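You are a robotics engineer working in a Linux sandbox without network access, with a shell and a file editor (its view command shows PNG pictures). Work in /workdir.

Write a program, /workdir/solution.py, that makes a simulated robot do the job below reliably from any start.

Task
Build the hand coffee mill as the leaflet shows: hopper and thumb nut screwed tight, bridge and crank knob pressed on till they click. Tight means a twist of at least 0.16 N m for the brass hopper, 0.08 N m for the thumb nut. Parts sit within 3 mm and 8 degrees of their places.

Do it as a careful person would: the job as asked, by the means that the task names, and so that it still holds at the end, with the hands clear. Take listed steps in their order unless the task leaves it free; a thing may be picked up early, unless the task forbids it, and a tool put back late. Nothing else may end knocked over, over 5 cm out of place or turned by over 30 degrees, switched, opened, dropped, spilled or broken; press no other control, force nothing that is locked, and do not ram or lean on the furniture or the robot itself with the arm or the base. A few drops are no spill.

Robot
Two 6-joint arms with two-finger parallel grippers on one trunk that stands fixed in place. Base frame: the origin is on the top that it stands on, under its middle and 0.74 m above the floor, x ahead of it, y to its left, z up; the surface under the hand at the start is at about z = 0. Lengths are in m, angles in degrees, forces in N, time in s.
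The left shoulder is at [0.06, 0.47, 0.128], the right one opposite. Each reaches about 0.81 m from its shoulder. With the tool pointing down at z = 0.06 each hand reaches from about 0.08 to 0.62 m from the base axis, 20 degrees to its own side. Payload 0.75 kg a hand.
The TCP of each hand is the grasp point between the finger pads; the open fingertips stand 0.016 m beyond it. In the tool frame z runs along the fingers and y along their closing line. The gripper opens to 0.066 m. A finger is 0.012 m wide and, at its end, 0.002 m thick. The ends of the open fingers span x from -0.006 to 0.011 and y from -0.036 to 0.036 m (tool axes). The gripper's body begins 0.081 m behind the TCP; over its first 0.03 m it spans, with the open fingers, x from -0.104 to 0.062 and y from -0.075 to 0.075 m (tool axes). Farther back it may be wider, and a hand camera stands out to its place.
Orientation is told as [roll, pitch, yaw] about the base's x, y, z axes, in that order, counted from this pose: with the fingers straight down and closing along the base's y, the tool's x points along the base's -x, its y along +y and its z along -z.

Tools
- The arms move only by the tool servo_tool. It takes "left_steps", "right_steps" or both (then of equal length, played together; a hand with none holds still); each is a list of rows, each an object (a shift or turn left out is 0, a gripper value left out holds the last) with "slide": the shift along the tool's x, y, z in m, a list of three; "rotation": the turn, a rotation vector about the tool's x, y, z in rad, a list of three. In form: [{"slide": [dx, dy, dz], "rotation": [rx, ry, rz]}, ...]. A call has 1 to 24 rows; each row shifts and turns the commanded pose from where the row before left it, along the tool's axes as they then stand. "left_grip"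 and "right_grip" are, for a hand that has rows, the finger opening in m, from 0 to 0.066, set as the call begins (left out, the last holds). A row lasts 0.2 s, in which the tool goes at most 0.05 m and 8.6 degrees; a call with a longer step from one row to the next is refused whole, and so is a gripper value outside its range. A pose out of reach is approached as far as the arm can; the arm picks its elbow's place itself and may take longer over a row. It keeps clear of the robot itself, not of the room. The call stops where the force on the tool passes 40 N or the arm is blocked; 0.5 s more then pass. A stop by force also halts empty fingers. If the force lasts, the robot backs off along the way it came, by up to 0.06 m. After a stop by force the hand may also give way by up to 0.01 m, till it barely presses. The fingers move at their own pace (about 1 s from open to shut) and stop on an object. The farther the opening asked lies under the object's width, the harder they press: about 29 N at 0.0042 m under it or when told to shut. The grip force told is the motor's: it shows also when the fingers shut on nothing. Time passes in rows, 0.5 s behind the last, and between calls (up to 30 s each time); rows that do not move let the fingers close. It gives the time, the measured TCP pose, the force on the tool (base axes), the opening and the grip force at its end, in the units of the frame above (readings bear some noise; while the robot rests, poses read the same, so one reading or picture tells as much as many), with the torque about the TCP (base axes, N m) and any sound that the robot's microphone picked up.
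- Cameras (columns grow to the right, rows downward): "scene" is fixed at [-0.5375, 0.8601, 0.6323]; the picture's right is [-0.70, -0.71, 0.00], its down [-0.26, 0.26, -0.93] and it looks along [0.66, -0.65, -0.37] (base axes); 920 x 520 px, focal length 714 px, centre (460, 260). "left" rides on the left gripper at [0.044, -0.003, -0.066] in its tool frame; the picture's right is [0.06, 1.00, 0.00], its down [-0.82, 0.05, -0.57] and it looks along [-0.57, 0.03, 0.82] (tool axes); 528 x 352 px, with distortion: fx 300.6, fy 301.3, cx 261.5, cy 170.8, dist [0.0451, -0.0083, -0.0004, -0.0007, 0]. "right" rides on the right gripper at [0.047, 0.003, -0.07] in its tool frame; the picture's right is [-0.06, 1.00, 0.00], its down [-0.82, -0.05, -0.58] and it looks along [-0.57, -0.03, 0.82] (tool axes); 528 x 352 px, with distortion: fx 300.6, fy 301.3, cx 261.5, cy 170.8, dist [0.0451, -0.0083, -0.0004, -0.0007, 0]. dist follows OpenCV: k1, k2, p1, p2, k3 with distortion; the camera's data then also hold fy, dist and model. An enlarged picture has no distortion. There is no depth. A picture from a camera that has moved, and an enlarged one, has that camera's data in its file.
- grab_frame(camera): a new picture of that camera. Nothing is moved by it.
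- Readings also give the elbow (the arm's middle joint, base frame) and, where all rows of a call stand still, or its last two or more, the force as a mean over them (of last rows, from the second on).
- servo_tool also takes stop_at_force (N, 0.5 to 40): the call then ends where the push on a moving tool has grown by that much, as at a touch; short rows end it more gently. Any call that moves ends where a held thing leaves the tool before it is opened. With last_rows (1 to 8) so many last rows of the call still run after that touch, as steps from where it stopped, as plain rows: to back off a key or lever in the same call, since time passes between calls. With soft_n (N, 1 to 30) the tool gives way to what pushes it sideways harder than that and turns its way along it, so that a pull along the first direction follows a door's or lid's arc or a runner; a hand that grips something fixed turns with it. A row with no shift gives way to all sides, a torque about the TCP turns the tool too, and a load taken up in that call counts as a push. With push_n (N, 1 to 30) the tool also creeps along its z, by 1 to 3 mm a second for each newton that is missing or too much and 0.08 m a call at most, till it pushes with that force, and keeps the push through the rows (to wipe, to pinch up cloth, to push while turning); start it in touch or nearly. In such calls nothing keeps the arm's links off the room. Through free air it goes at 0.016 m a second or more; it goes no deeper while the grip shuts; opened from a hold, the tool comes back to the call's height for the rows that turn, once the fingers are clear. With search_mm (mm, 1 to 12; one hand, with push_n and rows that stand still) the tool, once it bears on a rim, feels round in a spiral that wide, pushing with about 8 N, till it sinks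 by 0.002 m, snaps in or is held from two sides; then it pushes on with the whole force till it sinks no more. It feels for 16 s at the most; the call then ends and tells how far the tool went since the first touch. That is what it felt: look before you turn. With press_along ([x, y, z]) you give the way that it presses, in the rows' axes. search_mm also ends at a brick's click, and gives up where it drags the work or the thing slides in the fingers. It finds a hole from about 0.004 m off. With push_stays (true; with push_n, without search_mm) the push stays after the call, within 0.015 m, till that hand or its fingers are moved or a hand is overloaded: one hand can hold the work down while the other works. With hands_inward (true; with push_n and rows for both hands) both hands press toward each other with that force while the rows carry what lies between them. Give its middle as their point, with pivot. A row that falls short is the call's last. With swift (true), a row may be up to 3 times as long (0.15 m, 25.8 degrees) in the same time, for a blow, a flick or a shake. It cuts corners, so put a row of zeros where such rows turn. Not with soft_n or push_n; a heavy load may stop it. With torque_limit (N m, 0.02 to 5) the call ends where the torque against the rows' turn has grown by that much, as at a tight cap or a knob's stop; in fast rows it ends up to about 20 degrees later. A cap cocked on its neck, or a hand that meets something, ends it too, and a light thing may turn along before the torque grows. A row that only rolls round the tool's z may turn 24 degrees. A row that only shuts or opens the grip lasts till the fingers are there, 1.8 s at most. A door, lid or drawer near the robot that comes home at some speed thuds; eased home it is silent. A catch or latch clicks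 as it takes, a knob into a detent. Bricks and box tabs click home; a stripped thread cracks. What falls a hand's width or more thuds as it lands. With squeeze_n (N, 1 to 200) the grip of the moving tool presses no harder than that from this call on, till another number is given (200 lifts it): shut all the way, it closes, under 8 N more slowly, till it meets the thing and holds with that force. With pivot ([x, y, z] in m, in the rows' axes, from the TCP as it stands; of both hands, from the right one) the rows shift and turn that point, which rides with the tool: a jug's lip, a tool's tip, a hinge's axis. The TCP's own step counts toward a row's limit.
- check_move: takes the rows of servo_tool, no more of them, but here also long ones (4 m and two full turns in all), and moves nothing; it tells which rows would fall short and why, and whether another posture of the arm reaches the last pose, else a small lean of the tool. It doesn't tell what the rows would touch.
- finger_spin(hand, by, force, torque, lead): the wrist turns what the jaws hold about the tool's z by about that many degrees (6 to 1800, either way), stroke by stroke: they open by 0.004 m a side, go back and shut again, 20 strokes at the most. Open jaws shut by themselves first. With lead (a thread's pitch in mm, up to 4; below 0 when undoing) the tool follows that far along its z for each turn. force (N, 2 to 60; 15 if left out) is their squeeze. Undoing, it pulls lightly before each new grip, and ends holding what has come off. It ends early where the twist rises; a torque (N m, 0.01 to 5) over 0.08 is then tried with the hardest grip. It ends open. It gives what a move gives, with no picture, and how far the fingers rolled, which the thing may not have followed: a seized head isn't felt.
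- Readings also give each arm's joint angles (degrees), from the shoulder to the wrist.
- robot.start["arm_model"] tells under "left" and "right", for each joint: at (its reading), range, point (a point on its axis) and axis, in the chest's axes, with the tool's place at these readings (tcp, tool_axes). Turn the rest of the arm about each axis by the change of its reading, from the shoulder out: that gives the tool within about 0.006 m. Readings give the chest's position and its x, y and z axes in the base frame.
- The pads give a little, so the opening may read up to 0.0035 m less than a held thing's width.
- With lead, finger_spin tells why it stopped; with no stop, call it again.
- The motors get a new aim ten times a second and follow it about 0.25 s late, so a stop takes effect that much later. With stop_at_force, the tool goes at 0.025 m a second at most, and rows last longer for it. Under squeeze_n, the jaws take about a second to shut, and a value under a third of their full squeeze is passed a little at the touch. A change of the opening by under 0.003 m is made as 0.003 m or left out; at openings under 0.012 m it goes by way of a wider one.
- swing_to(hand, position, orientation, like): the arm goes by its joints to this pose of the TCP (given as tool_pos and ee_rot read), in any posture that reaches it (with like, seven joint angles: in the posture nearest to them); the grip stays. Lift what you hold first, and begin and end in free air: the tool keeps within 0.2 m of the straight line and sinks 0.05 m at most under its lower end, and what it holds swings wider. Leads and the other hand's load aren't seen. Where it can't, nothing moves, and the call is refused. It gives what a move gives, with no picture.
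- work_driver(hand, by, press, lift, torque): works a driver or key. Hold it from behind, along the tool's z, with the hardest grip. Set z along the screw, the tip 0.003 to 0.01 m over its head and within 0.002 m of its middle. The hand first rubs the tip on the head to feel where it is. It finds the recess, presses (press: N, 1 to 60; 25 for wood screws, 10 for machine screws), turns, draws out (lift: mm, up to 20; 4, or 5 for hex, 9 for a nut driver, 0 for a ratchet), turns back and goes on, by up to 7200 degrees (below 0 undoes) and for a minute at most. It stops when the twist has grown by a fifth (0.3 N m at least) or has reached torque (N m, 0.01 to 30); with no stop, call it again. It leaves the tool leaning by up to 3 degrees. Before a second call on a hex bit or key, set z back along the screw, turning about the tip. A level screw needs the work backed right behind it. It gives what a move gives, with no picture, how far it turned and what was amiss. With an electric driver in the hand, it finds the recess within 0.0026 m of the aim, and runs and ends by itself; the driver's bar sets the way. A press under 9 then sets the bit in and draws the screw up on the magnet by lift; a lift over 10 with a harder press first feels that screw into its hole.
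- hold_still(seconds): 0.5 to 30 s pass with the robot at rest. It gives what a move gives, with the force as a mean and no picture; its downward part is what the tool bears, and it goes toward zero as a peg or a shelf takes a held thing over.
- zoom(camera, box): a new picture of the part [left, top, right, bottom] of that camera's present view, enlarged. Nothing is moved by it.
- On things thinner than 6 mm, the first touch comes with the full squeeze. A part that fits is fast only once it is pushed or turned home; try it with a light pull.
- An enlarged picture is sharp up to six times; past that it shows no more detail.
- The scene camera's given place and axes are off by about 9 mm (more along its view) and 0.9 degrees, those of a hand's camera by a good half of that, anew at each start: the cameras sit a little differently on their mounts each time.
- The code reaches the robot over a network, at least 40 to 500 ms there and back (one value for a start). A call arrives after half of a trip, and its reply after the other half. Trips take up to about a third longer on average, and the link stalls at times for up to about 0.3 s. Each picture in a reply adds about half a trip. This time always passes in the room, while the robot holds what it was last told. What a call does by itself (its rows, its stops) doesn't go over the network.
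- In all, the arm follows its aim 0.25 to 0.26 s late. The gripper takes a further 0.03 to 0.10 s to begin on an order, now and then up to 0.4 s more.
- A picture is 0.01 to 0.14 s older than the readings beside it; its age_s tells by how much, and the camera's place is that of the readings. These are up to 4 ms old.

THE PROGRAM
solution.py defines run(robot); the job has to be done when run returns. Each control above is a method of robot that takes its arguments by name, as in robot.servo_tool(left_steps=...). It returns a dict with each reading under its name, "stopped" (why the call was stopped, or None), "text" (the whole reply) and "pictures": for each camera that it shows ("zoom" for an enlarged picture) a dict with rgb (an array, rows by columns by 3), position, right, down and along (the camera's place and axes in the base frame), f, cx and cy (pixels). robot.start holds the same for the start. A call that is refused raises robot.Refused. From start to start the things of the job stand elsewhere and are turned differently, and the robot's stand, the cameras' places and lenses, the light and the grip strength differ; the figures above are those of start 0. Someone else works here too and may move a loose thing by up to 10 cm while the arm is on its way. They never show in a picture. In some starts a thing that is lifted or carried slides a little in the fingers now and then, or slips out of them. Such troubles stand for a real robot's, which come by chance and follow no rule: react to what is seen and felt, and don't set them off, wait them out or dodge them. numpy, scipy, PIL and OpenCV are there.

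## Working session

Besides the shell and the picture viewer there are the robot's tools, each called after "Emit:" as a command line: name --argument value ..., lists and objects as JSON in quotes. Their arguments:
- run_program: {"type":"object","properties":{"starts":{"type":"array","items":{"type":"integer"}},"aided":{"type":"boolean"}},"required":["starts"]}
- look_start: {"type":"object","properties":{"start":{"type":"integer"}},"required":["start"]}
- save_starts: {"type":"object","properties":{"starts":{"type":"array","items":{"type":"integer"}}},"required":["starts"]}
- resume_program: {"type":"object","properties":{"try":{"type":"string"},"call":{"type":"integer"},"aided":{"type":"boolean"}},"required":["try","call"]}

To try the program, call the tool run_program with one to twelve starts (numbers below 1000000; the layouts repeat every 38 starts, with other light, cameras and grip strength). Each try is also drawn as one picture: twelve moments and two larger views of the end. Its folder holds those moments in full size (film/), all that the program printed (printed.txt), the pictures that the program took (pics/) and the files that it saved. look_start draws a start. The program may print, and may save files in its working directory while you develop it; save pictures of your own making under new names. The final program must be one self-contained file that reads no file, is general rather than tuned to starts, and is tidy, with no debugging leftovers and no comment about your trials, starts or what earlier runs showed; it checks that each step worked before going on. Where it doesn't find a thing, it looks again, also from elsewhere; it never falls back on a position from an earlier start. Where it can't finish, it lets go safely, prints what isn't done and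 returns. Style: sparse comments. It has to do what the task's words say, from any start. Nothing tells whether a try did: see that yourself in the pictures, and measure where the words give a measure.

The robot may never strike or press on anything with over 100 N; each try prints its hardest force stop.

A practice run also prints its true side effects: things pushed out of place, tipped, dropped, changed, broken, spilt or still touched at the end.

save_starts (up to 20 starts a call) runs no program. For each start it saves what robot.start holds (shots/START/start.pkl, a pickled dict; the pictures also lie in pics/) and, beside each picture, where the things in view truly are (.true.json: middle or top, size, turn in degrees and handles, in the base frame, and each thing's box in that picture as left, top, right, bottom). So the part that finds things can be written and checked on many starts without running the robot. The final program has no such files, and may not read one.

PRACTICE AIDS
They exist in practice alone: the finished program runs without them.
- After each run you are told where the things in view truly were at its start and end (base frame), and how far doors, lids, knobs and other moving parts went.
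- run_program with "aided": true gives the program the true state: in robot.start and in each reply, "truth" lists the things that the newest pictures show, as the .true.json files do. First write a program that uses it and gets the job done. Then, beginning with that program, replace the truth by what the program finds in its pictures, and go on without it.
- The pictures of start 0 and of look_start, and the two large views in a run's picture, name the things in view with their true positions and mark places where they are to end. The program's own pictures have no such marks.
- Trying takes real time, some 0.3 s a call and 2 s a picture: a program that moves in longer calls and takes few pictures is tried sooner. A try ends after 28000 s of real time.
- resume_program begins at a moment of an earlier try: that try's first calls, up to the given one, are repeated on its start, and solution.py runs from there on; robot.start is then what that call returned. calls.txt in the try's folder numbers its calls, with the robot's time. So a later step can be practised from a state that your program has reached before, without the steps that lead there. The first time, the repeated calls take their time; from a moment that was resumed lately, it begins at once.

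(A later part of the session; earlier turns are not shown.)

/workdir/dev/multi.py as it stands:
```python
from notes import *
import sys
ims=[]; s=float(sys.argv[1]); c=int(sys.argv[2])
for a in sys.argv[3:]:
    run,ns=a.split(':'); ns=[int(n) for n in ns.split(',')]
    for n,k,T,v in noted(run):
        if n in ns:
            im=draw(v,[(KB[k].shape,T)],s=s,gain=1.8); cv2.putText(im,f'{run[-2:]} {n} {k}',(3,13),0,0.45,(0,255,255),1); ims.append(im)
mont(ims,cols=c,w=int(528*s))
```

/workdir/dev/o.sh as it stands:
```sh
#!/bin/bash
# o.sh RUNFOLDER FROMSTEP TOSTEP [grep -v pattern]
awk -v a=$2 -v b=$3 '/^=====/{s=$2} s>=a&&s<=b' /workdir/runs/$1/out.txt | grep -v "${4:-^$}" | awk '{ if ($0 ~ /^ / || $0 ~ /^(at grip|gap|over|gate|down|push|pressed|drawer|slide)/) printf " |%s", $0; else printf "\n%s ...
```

```bash
cd /workdir; cat src/p9*.py
```

```text
# ---------------------------------------------------------------- building the mill

SITE = pose((0.195, 0, 0), EZ * 90 * DEG)
TOP = 0.1885
HIGH = 0.18
PIN = 0.078
INWARD = -98 * DEG
TIPS = np.array([0.004, 0, TIP])
NUDGES = [(x * MM, y * MM, 0) for x, y in ((0, 0), (0, 0), (1.3, 0), (-1.3, 0), (0, 1.3), (0, -1.3), (0, 0))]
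TWISTS = [(0, 0, a * DEG) for a in (0, 20, -20, 10, -10, 30, -30)]
FORCES = np.array([7, 14, 21, 26])
ROCKS = (0 * EX, EX, EY, -EX, -EY)
SCREW_PUSH = 2.5


def flattened(T):
    return pose(T[:3, 3] * (1, 1, 0), EZ * heading(T[:3, 0]))


def between(A, B, count):
    return [nudged(A, gap_to(A, B) * share) for share in np.linspace(0, 1, count + 1)[1:]]


class Mill(Handler):
    fresh = None  # the part that has been let go on the mill and is not yet known to be home
    drawer_forces = (1, 2.5)

    def part(self, kind):
        return next((part for part in self.built if part.kind is kind), None)

    def axis(self, z):
        """A pose on the mill's axis; high up it follows the spindle, which leans a little."""
        spindle = self.part(SPINDLE)
        aside = spindle.T[:2, 2] * np.interp(z, (0.15, 0.172, TOP), (0, 0.092, TOP - 0.08)) if spindle else (0, 0)
        return self.case.T @ pose((*aside, z))

    def upright_at(self, arm, z, x=0.0):
        """The hand, facing as it does, with its fingertips at a height on the axis."""
        return pose(self.axis(z)[:3, 3] + TIP * EZ, hand_turn(heading(-arm.tool()[:3, 0]))) @ pose(-x * EX)

    def tips_height(self, arm):
        return apply(inv(self.case.T) @ arm.tool(), TIPS)[2]

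    def set_on(self, kind, T):
        self.fresh = Thing(kind, T)
        self.built.append(self.fresh)

    def release(self, arm, more=0.009):
        self.set_on(arm.held.kind, inv(self.case.T) @ arm.tool() @ arm.held.T)
        self.let_go(arm, more)

    def disown(self, why):
        """The newest part is not where it belongs, so it counts as loose again."""
        part, self.fresh = self.built.pop(), None
        self.loose.insert(0, Thing(part.kind, self.case.T @ part.T))
        raise Trouble('the %s %s' % (part.kind.name, why))

    def note_fall(self, thing):
        """A part that slipped right over its place may well have fallen into it."""
        T, goal = inv(self.case.T) @ thing.T, self.pin(0) if thing.kind is KNOB and self.part(CRANK) else self.axis(0)
        if thing.kind is not CASE and norm((thing.T - goal)[:2, 3]) < 5 * MM and T[2, 3] < (0.215 if self.part(SPINDLE) else 0.11):
            self.set_on(thing.kind, T)
        else:
            super().note_fall(thing)

    # ------------------------------------------------------------ looking at the mill

    def see_mill(self, arm, reach=0.008):
        """Corrects the mill's pose for this posture of the arm, if enough of it shows; finds it again if it has moved."""
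        firm = [(part.kind.shape, part.T) for part in self.built if part.kind not in (SPINDLE, CRANK, NUT, KNOB) and part is not self.fresh]
        view = arm.look(self.axis(0.06)[:3, 3], 0.19)
        prior = stiffness((4 * MM, 4 * MM, 1.5 * MM), (0.3 * DEG, 0.3 * DEG, 3 * DEG))
        fit = match(view, Group([(CASE.shape, np.eye(4))] + firm), flattened(self.case.T), prior, reach)
        note('mill', view, fit, self.case.T)  #D
        if fit.count < 70:
            return
        if fit.score < 0.35 or norm(gap_to(fit.T, self.case.T)[:2]) > 0.8 * reach:
            if arm.held:
                self.park(arm)
            self.sight_case(self.other(arm) if arm.held else arm)
            raise Trouble('the mill was not where it had been')
        self.case.T = fit.T

    def see_part(self, arm, part, starts, prior, reach, middle, size, depths=None):
        view = arm.look(apply(self.case.T @ part.T, middle), size)
        others = [(thing.kind.shape, thing.T) for thing, own in zip(self.mill(), [None] + self.built) if own is not part]
        fit = max((match(view, part.kind.shape, self.case.T @ start, prior, reach, others, depths) for start in starts),
                  key=lambda fit: fit.score * min(fit.count, 40))
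        note(part.kind.name, view, fit, self.case.T @ part.T, 'built')  #D
        return fit.score * (fit.count > 15), inv(self.case.T) @ fit.T

    def see_spindle(self, arm):
        spindle = self.part(SPINDLE)
        prior = stiffness((3 * MM, 3 * MM, 0.5 * MM), (1.5 * DEG, 1.5 * DEG, DEG))
        score, T = self.see_part(arm, spindle, [spindle.T], prior, 0.006, (0, 0, 0.115), 0.06)
        if score > 0.3:
            turn = rot(turn_between(EZ, apply(T, SPINDLE.height * EZ) - 0.08 * EZ))
            spindle.T = pose(0.08 * EZ, turn) @ pose(-0.0205 * EZ)

    def see_crank(self, arm, spread=8):
        crank = self.part(CRANK)
        yaws = heading(crank.T[:3, 0]) + np.arange(-spread, spread + 1, 4 if spread < 10 else 6) * DEG
        starts = [pose(crank.T[:3, 3], EZ * yaw) @ pose(turn=EY * droop * DEG) for yaw in yaws for droop in (1, 7)]
        prior = stiffness((1.5 * MM, 1.5 * MM, MM), (3 * DEG, 3 * DEG, 10 * DEG))
        score, T = self.see_part(arm, crank, starts, prior, 0.003, (0.04, 0, 0.008), 0.13 + 0.001 * spread)
        if score > 0.35:
            crank.T = T
        return score > 0.35

    def view_crank(self, arm):
        for turn, lean, spread in ((0, 15, 36), (35, 10, 60), (-35, 10, 180)):
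            self.visit(arm, apply(self.case.T, (0.025, 0, 0.17)), 0.18, turn, lean)
            self.see_mill(arm)
            if self.see_crank(arm, spread):
                return
        raise Trouble('the crank is not to be seen on the mill')

    def seen_above(self, arm, seat):
        """How far above its seat the newest part is seen; it is given up if it is not on the axis."""
        part = self.fresh
        heights = [part.T[2, 3], seat, seat + 0.005]
        for turn in (0, 40):
            self.visit(arm, self.axis(heights[0] + part.kind.height / 2)[:3, 3], 0.19, turn, 8)
            self.see_mill(arm)
            starts = [pose(z * EZ, EZ * heading(part.T[:3, 0])) for z in heights]
            score, T = self.see_part(arm, part, starts, stiffness(3 * MM, 3 * DEG), 0.004, part.kind.middle, part.kind.size + 0.02)
            if score > 0.35 and norm(T[:2, 3]) < 3.5 * MM and T[2, 3] > seat - 3 * MM and tilt_of(T) < 8 * DEG:
                part.T = T
                return T[2, 3] - seat
        self.disown('is not in its seat')

    # ------------------------------------------------------------ the case and the drawer

    def place_case(self):
        """Brings the case, which is too heavy to lift, to where both hands reach over it."""
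        for _ in range(12):
            if self.at_site():
                views = ((0, 5, 0.22), (60, 0, 0.22), (-60, 0, 0.22), (-105, 12, 0.24))
                self.face_front([self.sight_case(arm, *view) for arm in self.arms[::-1] for view in views])
                if self.at_site(1.3):
                    return
            for thing in [thing for thing in self.loose if 0.08 < thing.middle[0] < 0.5 and abs(thing.middle[1]) < 0.095]:
                self.rearrange(self.locate(thing.kind, thing))
            self.slide_case(min(self.arms, key=lambda arm: norm(self.case.middle - arm.shoulder)))
        raise Trouble('the case will not go to its place')

    def at_site(self, slack=1.0):
        off = gap_to(self.case.T, SITE) / slack
        return norm(off[:2]) < 0.014 and abs(off[5]) < 8 * DEG

    def next_stands(self):
        """Where to drag the case, best first. The fingers only turn it while it slides along x, so that may take several legs."""
        here = flattened(self.case.T)
        needed = gap_to(here, SITE)[5]
        space = Space(self.clutter([self.case]) + [board.solids[0] for board in self.boards])
        rim = np.vstack([Shape().loop(oblong(half, half, z), 10).points for half, z in ((62, 5), (56, 30), (56, 60))] + [CASE.shape.corners[:8]])

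        def turn_within(dx):
            return min(8 * abs(dx), 70 * DEG)

        def stand(place, share):
            most = turn_within(place[0] - here[0, 3])
            return pose((*place, 0), EZ * (heading(here[:3, 0]) + share * np.clip(needed, -most, most)))

        def cost(T):
            room = np.array([space.distances(apply(step, rim)).min() for step in between(here, T, 8)])
            off = gap_to(T, SITE)
            rest = abs(off[5]) - 0.8 * turn_within(off[0])
            legs = (norm(off[:2]) > MM) + (rest > 5 * DEG) * 2 + max(rest, 0) / (100 * DEG)
            tight = np.maximum(0.003 - room, 0).mean() / MM - 20 * min(room[4:].min(), 0.012)
            return legs + tight + 3 * abs(T[1, 3] - here[1, 3]) + 2 * abs(off[1]) + abs(T[0, 3] - here[0, 3])

        places = product((0.195, 0.24, 0.29, 0.335), np.arange(-0.06, 0.05, 0.012))
        places = [place for place in places if abs(place[0] - here[0, 3]) > 0.035] + [SITE[:2, 3]] * (norm(gap_to(here, SITE)[:2]) > 0.01)
        return sorted((min((stand(place, share) for place in places), key=cost) for share in (1, 0.5, 0)), key=cost)

    def slide_case(self, arm):
        def usable(arm, held):
            postures, path = [arm.solve(self.case.T @ inv(held))], between(self.case.T, goal, 6)
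            for T in path:
                postures.append(arm.solve(T @ inv(held), postures[-1]) if arm.room(postures[-1]) > 0 else None)
            travel = unit(gap_to(self.case.T, goal)[:3])
            return strain(arm, *postures) + 15 * abs((path[2] @ inv(held))[:3, 0] @ travel)

        self.sight_case(arm)
        for goal in self.next_stands():
            grip = self.plan_grip(arm, self.case, UPRIGHT + (25,), usable)
            if grip:
                break
        if not grip or not self.close_on(arm, self.case, grip):
            return
        held, first = arm.held.T, self.case.T
        goal = goal @ pose(turn=EZ * np.clip(gap_to(first, goal)[5] / 4, -3 * DEG, 3 * DEG))
        try:
            for _ in range(2):
                off = gap_to(flattened(arm.tool() @ held), goal)
                say('slide', off / U)  #D
                if norm(off[:2]) > 5 * MM:
                    arm.move(shifted(goal, EZ * (arm.tool() @ held)[2, 3]) @ inv(held), 0.06,
                             force=7 * EZ + 2 * unit(off[:3]) * min(norm(off[:3]) / 0.015, 1))
        finally:
            last = flattened(arm.tool() @ held)
            self.case.T = last @ pose(turn=EZ * gap_to(last, first)[5] * 0.45)
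            self.calibration.new_stand(self.case.T)
        self.let_go(arm, OPEN)
        self.rise(arm, 0.04)
        self.sight_case(arm)
        say('  slid', gap_to(last, self.case.T) / U)  #D

    def drawer_at(self, out, up=0.0, aside=0.0, yaw=0.0):
        return self.case.T @ pose(np.array([aside, 38 - out, 14 + up]) * MM, EZ * yaw * DEG) @ pose(-0.045 * EY)

    def pusher(self, out, z=0.024):
        """The left hand with its fingers behind the drawer's knob."""
        return self.case.T @ pose((0, -0.0782 - out, z + TIP), hand_turn(90 * DEG))

    def face_opening(self):
        if not self.at_site(1.8):
            self.place_case()
        self.park(self.right)
        self.go(self.left, self.left.solve(self.pusher(0.06, 0.085)), OPEN)
        self.see_mill(self.left)

    def slide_drawer(self):
        """One rear corner goes in first; then the drawer is moved over against that side and straightened."""
        def usable(arm, held):
            if abs(held[1, 3]) > 0.01 or abs(held[1, 0]) < 0.7:
                return np.inf
            return self.plan_put(arm, held, self.drawer_at(108, 3), 0.07, turns=[0])[0] + 20 * (held[0, 1] > 0)

        def move(*where, push=0.0):
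            arm.move(self.drawer_at(*where) @ inv(arm.held.T), 0.03, force=self.case.T[:3, 1] * push)
            say('drawer', where, gap_to(self.drawer_at(*where), arm.tool() @ arm.held.T) / U)  #D
            return (inv(self.drawer_at(*where)) @ arm.tool() @ arm.held.T)[1, 3] > -0.009

        self.face_opening()
        arm = self.fetch(DRAWER, usable)
        self.go(arm, arm.solve(self.drawer_at(112, 12) @ inv(arm.held.T)))
        for _ in range(3):
            self.see_held(arm)
            arm.settle(self.drawer_at(106, 2.5, -4, 8) @ inv(arm.held.T))
            way_in = ((100, 2, -4, 8), (97, 0, -4, 8), (88.5, 0, -4, 8), (88.5, 0, 1.5, 8), (86.5, 0, 1.5, 3), (80, 0, 1, 0), (66,), (46,))
            if all(move(*where) or where[0] < 70 and move(*where, push=1.5) for where in way_in):
                self.release(arm, OPEN)
                return self.rise(arm, 0.05)
            move(112, 3)
        raise Trouble('the drawer does not go into its opening')

    def push_drawer(self):
        arm, drawer = self.left, self.fresh
        self.face_opening()
        arm.move(self.pusher(0.07), 0.06, 0)
        arm.settle(self.pusher(0.065), MM, 2)
        arm.move(self.pusher(0.002), 0.04, learn=False)
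        inward = self.case.T[:3, 1]
        for force in self.drawer_forces:
            arm.move(self.pusher(-0.001), 0.03, force=inward * force)
            out = (self.pusher(0) - arm.tool())[:3, 3] @ inward
            say('drawer out', force, out / MM)  #D
            if out < 1.2 * MM:
                break
        arm.move(self.pusher(out + 0.02), 0.05, learn=False)
        self.rise(arm, 0.07)
        drawer.T = pose((0, -0.0065, 0.014))
        self.visit(arm, apply(self.case.T, (0, -0.05, 0.035)), 0.2, -105, 12)
        self.see_mill(arm, 0.014)
        starts = [shifted(drawer.T, -EY * out) for out in (0, 0.004, 0.01, 0.02)]
        score, T = self.see_part(arm, drawer, starts, stiffness((MM, 5 * MM, MM), DEG), 0.003, (0, -0.055, 0.02), 0.09)
        marks = opening_marks(arm.look(self.case.middle, 0.2), self.case.T)
        say('  opening', np.array(marks))  #D
        if marks and marks[0] > 0.6:
            drawer.T = pose((0, -0.11, 0))
            self.disown('is not in the case')
        if score > 0.35 and T[1, 3] < -0.009:
            self.drawer_forces = (3, self.drawer_forces[1] + 1.5)
            raise Trouble('the drawer is not shut')

    def fit_drawer(self):
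        if not self.fresh:
            self.slide_drawer()
        self.push_drawer()

    # ------------------------------------------------------------ the parts on the axis

    def lower(self, kind, gates, bottom, target=None, look=None, first=None, leans=UPRIGHT, turns=ALL_ROUND):
        """Fetches a part and lowers it through the heights at which it has to find a hole or a shaft."""
        target = target or self.axis
        on_spindle = self.part(SPINDLE) is not None
        start = max(gates[0][0], TOP if on_spindle else 0.092) + 0.012
        ahead = 0.9 * kind.radius + 0.002 if gates[0][0] > HIGH else 0.0

        def plan(arm, held):
            if kind is CRANK and held[0, 0] > -0.5:
                return np.inf, None
            return self.plan_put(arm, held, target(bottom), start - bottom, ahead, turns, [self.case])

        def hand(z, x=0.0, y=0.0, twist=0.0):
            return target(z) @ pose((x, y, 0), EZ * (turn + twist)) @ inv(arm.held.T)
< truncated lines 301-309 >
...mill(arm)
            self.see_held(arm)
            if high and ahead:
                (look or self.see_spindle)(arm)

        arm = self.fetch(kind, lambda arm, held: plan(arm, held)[0], leans)
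        if first:
            first()
        turn, arm.clicked = plan(arm, arm.held.T)[1], False
        if turn is None:
            raise Trouble('the %s is held askew' % kind.name)
        self.go(arm, arm.solve(stand_off()))
        arm.settle(stand_off(), 2 * MM, 1)
        look_again(True)
        arm.move(hand(start - 0.005), 0.04)
        for gate, tries in gates:
            depth = (10 if kind is KNOB else 4 if tries is TWISTS else 1.6) * MM
            for count, nudge in enumerate(tries):
                if count and not any(nudge):
                    arm.move(hand(start if gate > HIGH else gate + 0.006), 0.04, learn=False)
                    if gate > HIGH:
                        arm.move(stand_off(), 0.04)
                    look_again(gate > HIGH)
                elif count:
                    arm.move(hand(gate + 0.004, *tries[count - 1]), 0.04, learn=False)
                free = gate == gates[0][0]
                arm.move(hand(gate + 0.003, *nudge), 0.04, learn=free)
                if free:
                    arm.settle(hand(gate + 0.003, *nudge))
                say('over', gate, gap_to(hand(gate), arm.tool()) / U)  #D
                arm.move(hand(gate - 0.006, *nudge), 0.03, learn=False)
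                if -depth < height() - gate < -1.6 * MM:
                    arm.move(hand(gate - depth - 0.004, *nudge), 0.03, learn=False)
                say('gate', gate, count, (height() - gate) / MM)  #D
                if height() < gate - depth:
                    break
            else:
                if gate - bottom > 0.005:
                    raise Trouble('the %s does not go on' % kind.name)
        for z in np.linspace(gate - 0.006, bottom - MM, int((gate - bottom) / 0.025) + 2)[1:]:
            arm.move(hand(z), 0.04, learn=False)
            say('down', z, (height() - z) / MM)  #D
            if height() > z + 0.005:
                break
        return arm, hand, height

    def drive(self, arm, at, above, home, forces):
        """Pushes down, harder whenever it sticks, till it has been pushed firmly and is home."""
        for force in forces:
            for _ in range(12):
                before = above()
                try:
                    arm.move(at(before - 0.003), 0.02, force=-EZ * force)
                except Overload:
                    say('push', force, above() / MM, 99)  #D
                    return
                say('push', force, above() / MM, arm.force, arm.clicked or '')  #D
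                if above() < -0.008 or force > 20 and home():
                    return
                if before - above() < 1.2 * MM:
                    break
            if arm.force > 27:
                return

    def come_over(self, arm, z, gap):
        """Brings the empty hand, from wherever it is, to a height on the axis."""
        if norm((arm.tool() - self.axis(0))[:2, 3]) > 0.012:
            self.make_way(arm)
            over = pose(self.axis(0.205 + TIP)[:3, 3], hand_turn(heading(self.case.middle - arm.shoulder)))
            self.go(arm, arm.solve(over), max(gap, 0.02))
            self.see_mill(arm)
            arm.settle(self.upright_at(arm, 0.2, 0.004))
        arm.move(self.upright_at(arm, z, 0.004), 0.05, learn=False)

    def press(self, arm, seat, top, gap, forces=FORCES):
        """Presses the newest part with the fingertips, `top` above its foot, and gives how far above its seat it stays."""
        def above():
            return self.tips_height(arm) - top - seat

        def home():
            return arm.clicked if part.kind is BRIDGE else above() < MM + 0.02 * gap

        def at(by):
            return self.upright_at(arm, seat + top + by, 0.004) @ pose(TIPS, rock * 0.6 * MM / gap) @ pose(-TIPS)

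        part = self.fresh
        self.come_over(arm, part.T[2, 3] + top + 0.009, gap)
        for count, rock in enumerate(ROCKS[:len(forces) + 1]):
            clear = at(part.T[2, 3] - seat + 0.006)
            arm.move(clear, 0.05, gap)
            arm.settle(clear, 0.7 * MM, 3)
            self.drive(arm, at, above, home, forces * (1 + 0.05 * count))
            result = above()
            say('pressed', part.kind.name, result / MM)  #D
            part.T = pose(EZ * (seat + max(result, 0)), EZ * heading(part.T[:3, 0]))
            if home():
                break
        self.rise(arm, 0.02)
        return result

    def press_home(self, seat, top, gap, forces=FORCES):
        """Presses till the newest part is felt or seen at its seat."""
        part, arm = self.fresh, self.arm_for(self.fresh.kind)
        if abs(self.press(arm, seat, top, gap, forces)) > 1.3 * MM + 0.02 * gap:
            above = self.seen_above(arm, seat)
            if above > 4 * MM and part.kind is CRANK:
                self.disown('has not found the flats of the spindle')
            if above > 1.6 * MM:
                raise Trouble('the %s is not right down' % part.kind.name)
        if part.kind is BRIDGE and not arm.clicked:
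            raise Trouble('the bridge has not clicked')
        part.T[2, 3] = seat

    def stack(self, kind, gates, seat, gap, drop=0.0):
        if not self.fresh:
            self.release(self.lower(kind, [(gate, NUDGES) for gate in gates], seat + drop)[0])
        self.press_home(seat, kind.height, gap)

    def fit_spindle(self):
        """The fingers keep it straight, and slide along it till the palm takes over the push."""
        arm, seat, palm = self.left, 0.0595, 0.032

        def above():
            return self.tips_height(arm) - palm - seat

        def at(by):
            foot = self.axis(0.08)[:3, 3]
            return pose(foot, rock * 0.8 * DEG) @ pose(-foot) @ hand(seat + by - slide)

        if not self.fresh:
            _, hand, height = self.lower(SPINDLE, [(0.084, NUDGES)], 0.079, leans=FORWARD)
            slide = above() + seat - height()
            for count, rock in enumerate(ROCKS):
                self.drive(arm, at, above, lambda: above() < 3 * MM, FORCES * (1 + 0.05 * count))
                if above() < 0.01:
                    break
            self.release(arm, 0.006)
            self.fresh.T[2, 3] = seat + max(above(), 0)
        self.press_home(seat, palm, 0.013)

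    def tighten(self, arm, posture, friction, aim, step):
        """Turns on in short steps till the twist beyond the joint's friction passes `aim`, and gives the most that it came to."""
        to, most = arm.q[5], 0.0
        for _ in range(25):
            if arm.twist - friction > 0.7 * aim:
                most = max(most, arm.mean_twist() - friction)
                say('  mean', most)  #D
            to -= arm.sign * step * DEG
            if most > aim or abs(to) > 172 * DEG or norm((arm.tool() - arm.tool(posture))[:2, 3]) > 6 * MM:
                break
            arm.roll(to, SCREW_PUSH, posture)
            say('  twist', arm.q[5] / DEG, arm.twist, arm.gap / MM, (arm.tool() - arm.tool(posture))[:3, 3] / MM, arm.force)  #D
        return most

    def screw(self, arm, rest, home, pitch, tips, opening, limit, aim, step):
        """Turns the newest part clockwise stroke by stroke with the last joint. True once it is tight."""
        idle = []
        self.come_over(arm, rest + tips, opening)
        for stroke in range(int((rest - home) / pitch * 1.125) + 5):
            z = max(rest - stroke * pitch / 1.125, home) + tips
            self.let_go(arm, opening - arm.gap)
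            arm.settle(self.upright_at(arm, z), 0.8 * MM, 3)
            arm.roll(arm.sign * 160 * DEG)
            idle.append(abs(arm.twist))
            arm.settle(self.upright_at(arm, z), 0.8 * MM, 3)
            arm.grip(0)
            if arm.gap < 2 * self.fresh.kind.radius - 4 * MM:
                break
            posture, friction = arm.q, np.clip(np.median(idle), 0.08, 0.14)
            stopped = arm.roll(-arm.sign * 160 * DEG, SCREW_PUSH, torque_limit=limit)
            say('stroke', stroke, stopped, arm.q[5] / DEG, arm.twist, 'idle', idle[-1], arm.gap / MM, gap_to(self.upright_at(arm, z), arm.tool())[:3] / MM)  #D
            if (stopped or arm.twist - friction > 0.7 * aim) and self.tighten(arm, posture, friction, aim, step) > 0.8 * aim:
                return True
        return False

    def fit_hopper(self):
        arm = self.left
        if not self.fresh:
            self.lower(HOPPER, [(0.09, NUDGES)], 0.086)
            self.release(arm, OPEN)
        tight = self.screw(arm, 0.086, 0.08, 3 * MM, 0.03, OPEN, 0.2, 0.27, 1)
        self.let_go(arm, OPEN)
        self.rise(arm, 0.02)
        if self.seen_above(arm, 0.08) > 1.8 * MM or not tight:
            raise Trouble('the hopper is not screwed down')
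        self.fresh.T = pose(0.08 * EZ)

    def fit_crank(self):
        if not self.fresh:
            self.release(self.lower(CRANK, [(TOP, NUDGES), (0.178, TWISTS)], 0.169, turns=[0])[0])
            self.rise(self.right, 0.03)
        self.press_home(0.169, 0.008, 0.013, FORCES[:3])

    def fork(self, angle, out):
        """The left hand lying level, with a finger at each side of the crank's pin."""
        place = apply(self.case.T, level(angle) * PIN + 0.181 * EZ) - out * level(INWARD)
        return pose(place, hand_turn(INWARD, 80 * DEG)) @ pose(0.003 * EX, EZ * np.pi)

    def hold_crank(self):
        arm, crank = self.left, self.part(CRANK)
        self.view_crank(arm)
        angle = heading(crank.T[:3, 0])
        self.go(arm, arm.solve(self.fork(angle, 0.047)), 0.03)
        arm.settle(self.fork(angle, 0.04), MM, 2)
        arm.move(self.fork(angle, 0.007), 0.04)
        arm.grip(0.014)
        arm.busy = True
        for share in np.linspace(1, 0, int(abs(angle) / (15 * DEG)) + 2)[1:]:
            arm.move(self.fork(angle * share, 0.007), 0.04, learn=False)
        crank.T = pose(turn=-angle * EZ) @ crank.T

    def fit_nut(self):
        """The spindle would turn along, so the left hand holds the crank meanwhile."""
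        arm = self.right
        if self.fresh:
            self.hold_crank()
        else:
            self.lower(NUT, [(TOP, NUDGES)], 0.184, first=self.hold_crank)
            self.release(arm)
        tight = self.screw(arm, 0.184, 0.1785, MM, 0.004, 0.034, 0.15, 0.14, 4)
        arm.roll(arm.q[5] + arm.sign * 17.5 * DEG, 1)
        self.let_go(arm, 0.011)
        self.press_home(0.1785, NUT.height, 0.008, FORCES[:1] - 2)
        self.back_off(self.left)
        if not tight:
            raise Trouble('the thumb nut is not tight')

    def pin(self, z):
        return self.case.T @ self.part(CRANK).T @ pose((PIN, 0, z - 0.169))

    def click_knob(self):
        """Pressing from above would lever the crank, so the left hand pinches knob and crank together."""
        arm, knob = self.left, self.fresh

        def pinch(out):
            turn = hand_turn(INWARD, 88 * DEG) @ rot(-EZ * 90 * DEG)
            return pose(apply(self.case.T @ knob.T, 0.0115 * EZ), turn) @ pose((-0.003, 0, -0.006 - out))

        def see_knob(depths):
            starts = [pose(turn=EZ * yaw * DEG) @ knob.T for yaw in (0, 15, -15)]
            score, T = self.see_part(arm, knob, starts, stiffness(4 * MM, 3 * DEG), 0.014, KNOB.middle, 0.085, depths)
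            if score > 0.45:
                knob.T = T
            return score > 0.45

        knob.T = pose((*knob.T[:2, 3], 0.178))
        self.visit(arm, apply(self.case.T, (0.04, 0, 0.18)), 0.18, 0, 15)
        self.see_mill(arm)
        seen = see_knob(None)
        self.go(arm, arm.solve(pinch(0.045)), OPEN)
        if not see_knob((1,)) and not seen:
            knob.T[2, 3] = 0
            self.disown('is not on its pin')
        arm.settle(pinch(0.03), MM, 2)
        arm.move(pinch(0), 0.04)
        arm.settle(pinch(0), 0.7 * MM, 3)
        arm.grip(0)
        arm.grip(None)
        say('pinch', arm.gap / MM, arm.clicked)  #D
        astray = heading(knob.T[:3, 3])
        if abs(astray) > 2 * DEG:
            knob.T = pose(turn=-astray * EZ) @ knob.T
            arm.move(pinch(0), 0.03, learn=False)
        self.let_go(arm, OPEN)
        self.back_off(arm)
        if not arm.clicked:
            raise Trouble('the knob has not clicked')

    def fit_knob(self):
        """The pin is far for the right arm, which therefore only puts the knob within reach of the left."""
        arm = self.left
        if not self.fresh:
            self.view_crank(arm)
            self.lower(KNOB, [(0.195, NUDGES)], 0.178, self.pin, self.see_crank)
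            self.release(arm)
            arm.move(arm.tool() @ pose(-0.03 * EZ), 0.05, learn=False)
        self.click_knob()

    def clear_hands(self):
        for arm in self.arms:
            if arm.held:
                self.lay_down(arm)
            self.park(arm)

    def steps(self):
        return [('finding the case', self.calibrate),
                ('finding the parts', self.survey),
                ('placing the case', self.place_case),
                ('the drawer', self.fit_drawer),
                ('the lower bearing', lambda: self.stack(BEARING, [0.08], 0.076, 0.013)),
                ('the spindle', self.fit_spindle),
                ('the cone burr', lambda: self.stack(CONE, [TOP], 0.086, 0.011, 0.008)),
                ('the ring burr', lambda: self.stack(RING, [0.09], 0.08, 0.041)),
                ('the hopper', self.fit_hopper),
                ('the bridge', lambda: self.stack(BRIDGE, [TOP - 0.003, 0.142], 0.136, 0.05, 0.0015)),
                ('the upper bearing', lambda: self.stack(BEARING, [TOP], 0.146, 0.013, 0.004)),
                ('the lid', lambda: self.stack(LID, [TOP - 0.0056], 0.15, 0.02)),
                ('the spacer', lambda: self.stack(SPACER, [TOP], 0.161, 0.011)),
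                ('the crank', self.fit_crank),
                ('the thumb nut', self.fit_nut),
                ('the crank knob', self.fit_knob),
                ('clearing the hands', self.clear_hands)]

    def attempt(self, step):
        """Tries a step a few times, with the hands freed in between."""
        for _ in range(6):
            if went_well(step):
                self.fresh, self.purposes, self.tried, self.vain_searches = None, {}, [], 0
                return True
            for arm in self.arms:
                went_well(self.back_off, arm)
        return False


def went_well(action, *arguments):
    try:
        action(*arguments)
    except Exception as trouble:
        print('Trouble: %s.' % trouble)
        if not isinstance(trouble, Trouble): say(traceback.format_exc())  #D
        return False
    return True


def run(robot):
    mill = Mill(robot)
    steps = mill.steps()
    for number, (_, step) in enumerate(steps):
        if not mill.attempt(step):
            print('Not done: %s.' % ', '.join(name for name, _ in steps[number:-1]))
            mill.attempt(mill.clear_hands)
            return
    print('The mill is built.')
```

```bash
cd /workdir; for s in 115 117 119 120 124 126 130 131 150 151; do echo "== $s"; W=400 dev/o.sh 050_start$s 8 8 | grep -E "stroke|mean|TRUE|twist" | tail -6; done; ls runs/050_start147; ls runs/050_start147/film
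```

```text
== 115
stroke 0 False -160.2 0.088 idle 0.109 59.4 [-0.9 -0.6 -2.7]
stroke 1 False -160.0 0.178 idle 0.098 59.6 [-0.9 -0.7 -2.7]
stroke 2 True 81.9 -0.28 idle 0.110 59.2 [-1.5 -1.0 2.0] | twist 82.0 0.031 59.2 [-1.00 0.50 -0.59] 12.0 | twist 81.9 0.42 59.2 [-1.00 0.50 -0.59] 7.0 | mean 0.29 | see#479 mill 0.38 490 [0.00 -0.51 -0.57 -0.15 0.00 -0.08] | built#480 hopper 0.66 163 [0.9 0.2 -5.7 -0.4 -0.1 0.0]
TRUE case [201.0 6.0] y84 t0 z0..90 | spindle [0.00 0.00] y-152 t0 z59..188 | burr [0.00 0.00] y116 t0 z86..106 | burr [0.00 0.00] y-137 t0 z80..106 | hopper [0.00 0.00] y-44 t0 z80..142
== 117
stroke 0 False -160.1 0.166 idle 0.161 59.4 [1.0 0.8 -3.3]
stroke 1 False -160.0 0.161 idle 0.166 59.7 [0.9 0.6 -2.5]
stroke 2 True 76.4 -0.41 idle 0.102 59.2 [-2.9 0.2 1.0] | twist 76.6 0.228 58.9 [-4.2 1.4 -0.8] 14.9 | twist 76.3 0.31 58.9 [-4.4 1.4 -0.8] 10.2 | twist 75.2 0.33 58.6 [-4.9 1.7 -0.8] 4.4 | mean 0.204 | twist 74.3 0.40 58.6 [-5.2 1.9 -0.8] 4.5 | mean 0.204 | twist 73.3 0.40 58.3 [-5.7 1.9 -0.9] 2.84 | mean 0.246 | twist 72.5 0.42 58.3 [-5.7 2.1 -0.9] 4.3 | mean 0.246 | see#513 mill 0.43 490 [0.0 1
TRUE case [191.0 2.0] y82 t0 z0..90 | drawer [16.0 -1.0] y82 t0 z14..54 | spindle [-1.00 0.00] y-150 t0 z59..188 | burr [-1.00 0.00] y-142 t0 z86..106 | burr [-1.00 0.00] y144 t0 z80..106 | hopper [0.00 0.00] y-114 t0 z80..142
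== 119
stroke 0 False -159.9 0.162 idle 0.117 58.8 [1.3 0.6 -3.0]
stroke 1 False -159.5 0.145 idle 0.107 58.8 [1.8 -0.3 -2.9]
stroke 2 True 54.5 -0.29 idle 0.111 58.8 [1.4 0.0 -1.8] | twist 54.6 0.43 58.8 [-0.3 -0.1 -1.5] 13.8 | mean 0.31 | see#475 mill 0.44 474 [0.38 0.05 0.05 -0.12 -0.00 0.15] | built#476 hopper 0.67 168 [-1.3 -0.2 -6.6 -0.3 -0.1 0.0]
TRUE case [197.0 2.0] y91 t0 z0..90 | spindle [0.00 0.00] y-143 t0 z59..188 | burr [0.00 0.00] y135 t0 z86..106 | burr [0.00 0.00] y164 t0 z80..106 | hopper [0.00 0.00] y-97 t0 z80..142
== 120
stroke 0 False -160.1 0.167 idle 0.135 58.8 [1.0 -1.3 -2.7]
stroke 1 False -159.8 0.111 idle 0.109 59.5 [-0.1 -0.2 -1.3]
stroke 2 True 77.3 -0.41 idle 0.134 59.8 [0.83 -0.23 0.05] | twist 77.1 0.081 59.8 [0.49 -0.39 -0.80] 9.4 | twist 76.7 0.45 59.8 [0.49 -0.39 -0.79] 6.0 | mean 0.28 | see#543 mill 0.43 468 [0.16 0.25 0.43 0.03 0.00 0.51] | built#544 hopper 0.65 168 [-0.2 -0.1 -6.8 -0.1 -0.1 0.0]
TRUE case [186.0 -1.0] y89 t0 z0..90 | spindle [0.00 0.00] y-170 t0 z59..188 | burr [0.00 0.00] y-47 t0 z86..106 | burr [1.00 -1.00] y130 t0 z80..106 | hopper [0.00 0.00] y138 t0 z80..142
== 124
stroke 0 False -160.2 0.173 idle 0.109 59.8 [-1.1 -0.5 -1.5]
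stroke 1 False -159.9 0.139 idle 0.159 58.8 [-2.0 0.3 -1.7]
stroke 2 True 50.2 -0.41 idle 0.098 58.8 [-2.2 0.3 -1.0] | twist 50.3 0.166 58.8 [-0.32 0.99 -0.87] 9.2 | twist 50.2 0.41 58.8 [-0.21 1.09 -0.89] 4.4 | mean 0.30 | see#506 mill 0.38 473 [-0.42 -0.31 -0.77 0.09 0.00 0.05] | built#507 hopper 0.67 159 [1.9 -0.3 -6.3 -0.4 -0.4 0.0]
TRUE case [193.0 -2.0] y89 t0 z0..90 | spindle [0.00 0.00] y-136 t0 z59..188 | burr [1.00 0.00] y-45 t0 z86..106 | burr [0.00 1.00] y36 t0 z80..106 | hopper [0.00 0.00] y50 t0 z80..142
== 126
stroke 0 False -159.9 0.146 idle 0.104 58.7 [0.4 -0.2 -2.4]
stroke 1 False -159.8 0.163 idle 0.096 58.8 [0.6 -0.7 -1.7]
stroke 2 True 83.1 -0.45 idle 0.107 59.5 [1.4 -1.1 -0.9] | twist 83.2 0.26 59.5 [0.39 -0.41 -0.58] 7.8 | twist 82.5 0.40 59.5 [0.40 -0.41 -0.59] 9.2 | mean 0.32 | see#416 mill 0.38 482 [1.09 -0.90 0.10 -0.12 -0.05 0.08] | built#417 hopper 0.63 168 [-1.2 0.9 -6.5 0.2 0.1 0.0]
TRUE case [187.0 3.0] y93 t0 z0..90 | drawer [17.0 1.0] y93 t0 z14..54 | spindle [0.00 0.00] y-166 t0 z59..188 | burr [0.00 0.00] y28 t0 z86..106 | burr [1.00 0.00] y-143 t0 z80..106 | hopper [0.00 0.00] y12 t0 z80..142
== 130
stroke 0 False -159.7 0.085 idle 0.080 58.8 [0.2 -0.2 -2.6]
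stroke 1 False -159.6 0.154 idle 0.090 59.2 [0.1 -0.2 -2.0]
stroke 2 True 60.8 -0.32 idle 0.109 58.8 [-0.61 0.38 -0.39] | twist 60.9 0.227 58.8 [-0.21 0.20 -1.10] 13.0 | twist 60.2 0.37 58.8 [-0.21 0.20 -1.10] 6.1 | mean 0.27 | see#482 mill 0.40 469 [-0.19 -0.31 0.53 0.00 -0.08 0.11] | built#483 hopper 0.64 171 [0.7 -0.7 -7.0 -0.3 -0.1 0.0]
TRUE case [196.0 5.0] y95 t0 z0..90 | drawer [17.0 1.0] y95 t0 z14..54 | bearing [1.00 0.00] y66 t0 z76..84 | spindle [1.00 0.00] y-159 t0 z59..188 | burr [1.00 -1.00] y28 t0 z86..106 | burr [1.00 0.00] y137 t0 z80..106 | hopper [0.00 0.00] y-2 t0 z80..142
== 131
stroke 0 False -160.0 0.182 idle 0.128 59.8 [0.4 -0.5 -1.8]
stroke 1 False -160.4 0.131 idle 0.093 59.2 [0.4 -0.1 -2.1]
stroke 2 True 64.8 -0.44 idle 0.122 58.8 [0.8 -0.3 -1.5] | twist 65.1 -0.084 58.8 [0.50 -0.10 -0.60] 19.7 | twist 65.2 0.28 58.8 [0.39 0.20 -0.52] 21.6 | twist 64.2 0.44 58.8 [0.40 0.50 -0.52] 11.5 | mean 0.29 | see#501 mill 0.38 454 [-0.7 1.7 -0.3 -0.1 -0.1 -0.2] | built#502 hopper 0.66 166 [-0.1 -0.6 -4.9 -0.8 0 0]
TRUE case [198.0 2.0] y95 t0 z0..90 | spindle [0.00 0.00] y-155 t0 z59..188 | burr [-1.00 0.00] y36 t0 z86..106 | burr [0.00 -1.00] y-173 t0 z80..106 | hopper [0.00 0.00] y4 t0 z80..142
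== 150
stroke 0 False -160.3 0.129 idle 0.078 59.1 [-0.7 -0.3 -2.8]
stroke 1 False -160.2 0.173 idle 0.089 58.6 [0.0 -0.5 -1.3]
stroke 2 True 59.3 -0.40 idle 0.105 58.9 [-1.2 0.7 -1.5] | twist 59.3 -0.005 58.6 [-0.3 -0.1 -2.1] 16.4 | twist 59.0 0.40 58.6 [-0.3 -0.1 -2.0] 9.8 | mean 0.31 | see#526 mill 0.44 468 [-0.68 0.78 0.33 0.00 -0.03 -0.76] | built#527 hopper 0.67 171 [1.2 -0.5 -7.1 -0.2 -0.5 0.0]
TRUE case [194.0 -1.0] y89 t0 z0..90 | drawer [16.0 0.0] y89 t0 z14..54 | spindle [0.00 0.00] y-146 t0 z59..188 | burr [0.00 0.00] y20 t0 z86..106 | burr [0.00 -1.00] y-157 t0 z80..106 | hopper [0.00 0.00] y178 t0 z80..142
== 151
stroke 0 False -159.8 0.191 idle 0.140 58.7 [-0.3 -0.6 -2.1]
stroke 1 False -159.8 0.168 idle 0.109 59.5 [-0.5 -0.7 -2.4]
stroke 2 True 85.4 -0.45 idle 0.149 59.7 [-0.28 0.04 -0.16] | twist 85.3 0.25 59.7 [0.60 -0.29 -0.69] 14.5 | twist 84.6 0.44 59.7 [0.60 -0.28 -0.69] 16.8 | mean 0.239 | twist 83.5 0.42 59.7 [0.60 -0.18 -0.69] 12.8 | mean 0.28 | see#422 mill 0.39 496 [-0.61 -0.34 -0.24 -0.07 -0.05 -0.21] | built#423 hopper 0.64 165 [1.1 -0.4 -6.5 -0.2 -0.2 0.0]
TRUE case [195.0 3.0] y82 t0 z0..90 | drawer [16.0 -2.0] y83 t0 z14..54 | spindle [0.00 -1.00] y-153 t0 z59..188 | burr [0.00 -1.00] y55 t0 z86..106 | burr [0.00 -1.00] y-133 t0 z80..106 | hopper [0.00 0.00] y15 t0 z80..142
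calls.txt
ck_0.pkl
ck_1.pkl
ck_2.pkl
ck_3.pkl
ck_4.pkl
ck_5.pkl
ck_6.pkl
ck_7.pkl
ck_8.pkl
film
film.png
log.pkl
out.txt
pics
printed.txt
solution.py
00_0s.png
01_57s.png
02_163s.png
03_282s.png
04_474s.png
05_860s.png
06_1015s.png
07_1271s.png
08_1572s.png
09_1935s.png
10_2646s.png
11_2783s.png
```

```bash
cd /workdir; cat src/p2*.py; cd dev; python3 multi.py 0.75 4 050_start147:554,556,566,570,576,578,588,687
```

```text
# ---------------------------------------------------------------- the kit (mm, each part standing on z = 0)

def oblong(x, y, z):
    return [(-x, -y, z), (x, -y, z), (x, y, z), (-x, y, z)]


def hexagon(across, z):
    return [tuple(level((k + 0.5) * np.pi / 3) * across / np.sqrt(3) + z * EZ) for k in range(6)]


def case_shape(front=True):
    s = Shape()
    s.block((-61.5, 61.5), (-61.5, 61.5), (2, 14.2)).loop(oblong(61.5, 61.5, 14.3), 10).loop(oblong(61.5, 61.5, 2), 10, 0.6)
    s.block((-56, 56), (-56, 56), (56, 76)).loop(oblong(56, 56, 76), 16).loop(oblong(56, 56, 56), 10, 0.6)
    for x, y, _ in oblong(1, 1, 0):
        s.line((56 * x, 56 * y, 56), (56 * x, 56 * y, 76), 4).line((52 * x, 52 * y, 14), (52 * x, 52 * y, 56), 6)
    a, b, c, d = oblong(52, 52, 14.3)
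    s.line(b, c, 10).line(c, d, 10).line(d, a, 10)
    if front:
        s.block((-52, -28.6), (-52, 52), (14, 56)).block((28.6, 52), (-52, 52), (14, 56)).block((-29, 29), (40, 52), (14, 56))
        for x in (-1, 1):
            s.line((52 * x, -52, 14.3), (28.6 * x, -52, 14.3), 4).line((28.6 * x, -52, 14), (28.6 * x, -52, 56), 8)
    else:
        s.block((-52, 52), (-52, 52), (14, 56)).line(a, b, 10)
    collar = [(34, 76.05), (34, 80), (26.5, 80), (26.5, 90), (24.4, 90), (23.5, 89), (23.5, 80), (12.2, 80), (11.3, 79.1), (11.3, 76.05)]
    return s.turned(collar, (5, 8), (2,)).circle(4.25, 76.05, 14)


def drawer_shape():
    s, w, l, h, t = Shape(), 27.6, 45, 39.7, 3.1
    s.block((-w, t - w), (-l, l), (0, h)).block((w - t, w), (-l, l), (0, h)).block((-w, w), (-l, l), (0, 2))
    s.block((-w, w), (-l, t - l), (0, h)).block((-w, w), (l - t, l), (0, h))
    s.loop(oblong(w, l, h), 14).loop(oblong(w, l, 0), 14).loop(oblong(w - t, l - t, h), 14).loop(oblong(w - t, l - t, 2), 10, 0.5)
    for x, y, _ in oblong(w, l, 0):
        s.line((x, y, 0), (x, y, h), 8)
    rims = [[(8 * np.cos(a), y, 20 + 8 * np.sin(a)) for a in np.arange(12) * np.pi / 6] for y in (-64, -54)]
    return s.hull(rims[0] + rims[1]).loop(rims[0], 2).loop(rims[1], 2).line(rims[0][0], rims[1][0], 6).line(rims[0][6], rims[1][6], 6)


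def spindle_shape():
    profile = [(0, 0), (3, 0), (4, 1), (4, 24.5), (7, 24.5), (7, 26.7), (4, 26.7), (4, 68), (4, 110.7), (3.4, 110.8),
               (3.4, 118.8), (2.95, 118.9), (2.95, 127.4), (1.9, 129), (0, 129)]
    s = Shape().turned(profile, (7, 9, 10, 11, 12), (2, 4, 6, 7, 11, 12))
    return s.wall(3.8, 111, 3.8, 118, 5, weight=0.5)


def crank_shape():
    s = Shape().lathe([(3.7, 0), (10, 0), (10, 8), (3.7, 8)]).wall(10, 0, 10, 8, 5).loop(hexagon(7.2, 8), 3)
    s.block((9, 85), (-5.2, 5.2), (0.2, 6.8))
    for z in (0, 8):
        s.circle(10, z, 32, arc=(32, 328))
    for z in (0.2, 6.8):
        s.line((11, -5.2, z), (85, -5.2, z), 16).line((11, 5.2, z), (85, 5.2, z), 16).line((85, -5.2, z), (85, 5.2, z), 4)
    s.lathe([(0, 6.8), (4, 6.8), (4, 25), (2.8, 26), (0, 26)], (78, 0)).circle(4, 6.8, 14, (78, 0))
    return s.circle(3.2, 25.9, 16, (78, 0), 2.5).wall(4, 6.8, 4, 25, 10, (78, 0), 2.5)


def bridge_shape():
    s = Shape().turned([(25.7, 0), (25.7, 6), (30, 6), (30, 14), (22, 14), (22, 0)], (1,), (0, 2))
    return s.turned([(14.6, 3), (14.6, 14), (12.1, 14), (11.3, 13.2), (11.3, 10), (4.7, 10), (4.7, 3)], (3, 6))


def board_shape():
    return Shape().block((-140, 140), (-130, 130), (0, 9)).loop(oblong(140, 130, 9), 40)


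def leaflet_shape():
    s = Shape().block((0, 300), (-210, 210), (-3, 0)).line((0, -210, 0), (0, 210, 0), 60)
    return s.line((0, -210, 0), (80, -210, 0)).line((0, 210, 0), (80, 210, 0))


class Kind:
    """A part: its outline, its paint, its grips and its bulk as rounded boxes (middle, half sizes, corner radius).

    A grip is (x, y, width, height of the fingertips, top of the gripped face, direction of the hand or None for any).
    The paint is a test of colour: weights for the logarithms of red, green and blue, and the least sum.
    """

    def __init__(self, name, shape, paint=None, grips=(), bulk=None):
        self.name, self.shape, self.paint, self.grips = name, shape, paint, grips
        low, high = shape.corners.min(0), shape.corners.max(0)
        self.middle, self.size, self.height, self.radius = (low + high) / 2, norm(high - low), high[2], -low[0]
        self.round = not shape.hulls
        r, h = self.radius / MM, self.height / MM / 2
        self.bulk = np.array(bulk or [(0, 0, h, r, r, h, r)], float) * MM


def round_part(profile, unseen=(), walls=(0,)):
    return Shape().turned(profile, unseen, walls)


def across(width, top, *tips):
    return [(0, 0, width, tip, top, None) for tip in tips]


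RED, BLUE, BRASS = (1, -2, 1, 0.15), (-1, 0, 1, 0.15), (-1, 2, -1, 0.25)
WOOD, STEEL, DARK, LIGHT = (1, 0, -1, 0.35), (-1, 0, 1, -0.4), (0, -1, 0, -4.7), (0, 1, 0, 5.1)
PLAIN_CASE = case_shape(False)
JAMBS = Shape().line((-28.4, -52, 16), (-28.4, -52, 50), 16).line((28.4, -52, 16), (28.4, -52, 50), 16)
CASE = Kind('case', case_shape(), None, across(53, 90, 81.5),
            [(0, 0, 7, 61.5, 61.5, 7, 0), (0, 0, 45, 56, 56, 31, 0), (0, 0, 83, 26.5, 26.5, 7, 26.5)])
DRAWER = Kind('drawer', drawer_shape(), WOOD,
              [(x, y, width, 20, 40, way) for x, y, width in ((0, -28, 56), (0, -18, 56), (26, 0, 3.1), (-26, 0, 3.1)) for way in (90, -90)]
              + [(0, 43.5, 3.1, 20, 40, way) for way in (0, 180)],
              [(0, 0, 20, 28, 45, 20, 0), (0, -55, 20, 8, 10, 8, 0)])
BEARING = Kind('bearing', round_part([(4.9, 0), (11, 0), (11, 8), (4.9, 8), (4.3, 7.4), (4.3, 0.6)], (4, 5), (1,))
               .circle(9.2, 8, 28).circle(6.05, 8, 20).circle(9.2, 0, 28).circle(6.05, 0, 20), RED, across(22, 8, 3.3))
SPINDLE = Kind('spindle', spindle_shape(), STEEL, across(8, 110, 60, 45), [(0, 0, 64.5, 4, 4, 64.5, 4)])
CONE = Kind('cone burr', round_part([(14, 0), (14, 9), (12.1, 9), (8, 20), (4.3, 20), (4.3, 0)], (2,), (0, 2)),
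            STEEL, across(28, 9, 2.5))
RING = Kind('ring burr', round_part([(23, 0), (23, 26), (20, 26), (15, 0)]), BLUE, across(46, 26, 16))
HOPPER = Kind('hopper', round_part([(30, 0), (30, 62), (27, 62), (27, 32.5), (19.3, 21), (26.6, 20), (26.6, 0)], (5,)),
              BRASS, across(60, 62, 28, 38))
BRIDGE = Kind('bridge', bridge_shape(), DARK, across(60, 14, 7.5))
LID = Kind('lid', round_part([(30, 0), (30, 9), (28, 11), (4.5, 11), (4.5, 5.6), (26, 5.6), (26, 0)], (5,)),
           WOOD, across(60, 9, 2.5))
SPACER = Kind('spacer', round_part([(5.15, 0), (9, 0), (9, 8), (5.15, 8), (4.35, 7.2), (4.35, 0.8)], (4, 5), (1,)),
              LIGHT, across(18, 8, 2))
CRANK = Kind('crank', crank_shape(), DARK,
             [(x, 0, 10.4, 1.8, 6.8, way) for x in (20, 35) for way in (0, 180)] + [(78, 0, 8, 11, 25, way) for way in (90, -90)],
             [(0, 0, 4, 10, 10, 4, 10), (47, 0, 3.5, 38, 5.2, 3.5, 0), (78, 0, 13, 4, 4, 13, 4)])
NUT = Kind('thumb nut', round_part([(4, 0), (11.75, 0), (11.75, 14.6), (0, 15), (0, 8), (3, 8)], (5,), (1,)),
           BRASS, across(24, 14.6, 4))
KNOB = Kind('crank knob', round_part([(5, 0), (13.9, 0), (13.9, 25), (11.9, 30), (0, 32), (0, 20), (4, 20)], (2, 6), (1, 2)),
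            DARK, across(28, 25, 10))

SLAB, RAILS = (0, 0, 4.5, 140, 130, 4.5, 0), [(0, y, 12.5, 20, 3, 3.5, 0) for y in (30, 90)]
BURR_BOARD = Kind('burr board', board_shape(), bulk=[SLAB])
HOLDER = Kind('holder', Shape().lathe([(0, 0), (10.5, 0), (10.5, 25), (0, 25)]))
HOLDER_PLACE = pose((0.085, 0.085, 0.01))
CRANK_BOARD = Kind('crank board', board_shape(), bulk=[SLAB, *RAILS])
LEAFLET = Kind('leaflet', leaflet_shape(), bulk=[(150, 0, -50, 150, 210, 50, 0)])
LEAFLET_SLOPE = pose((0, 0, 3 * MM), -EY * 62 * DEG)
```

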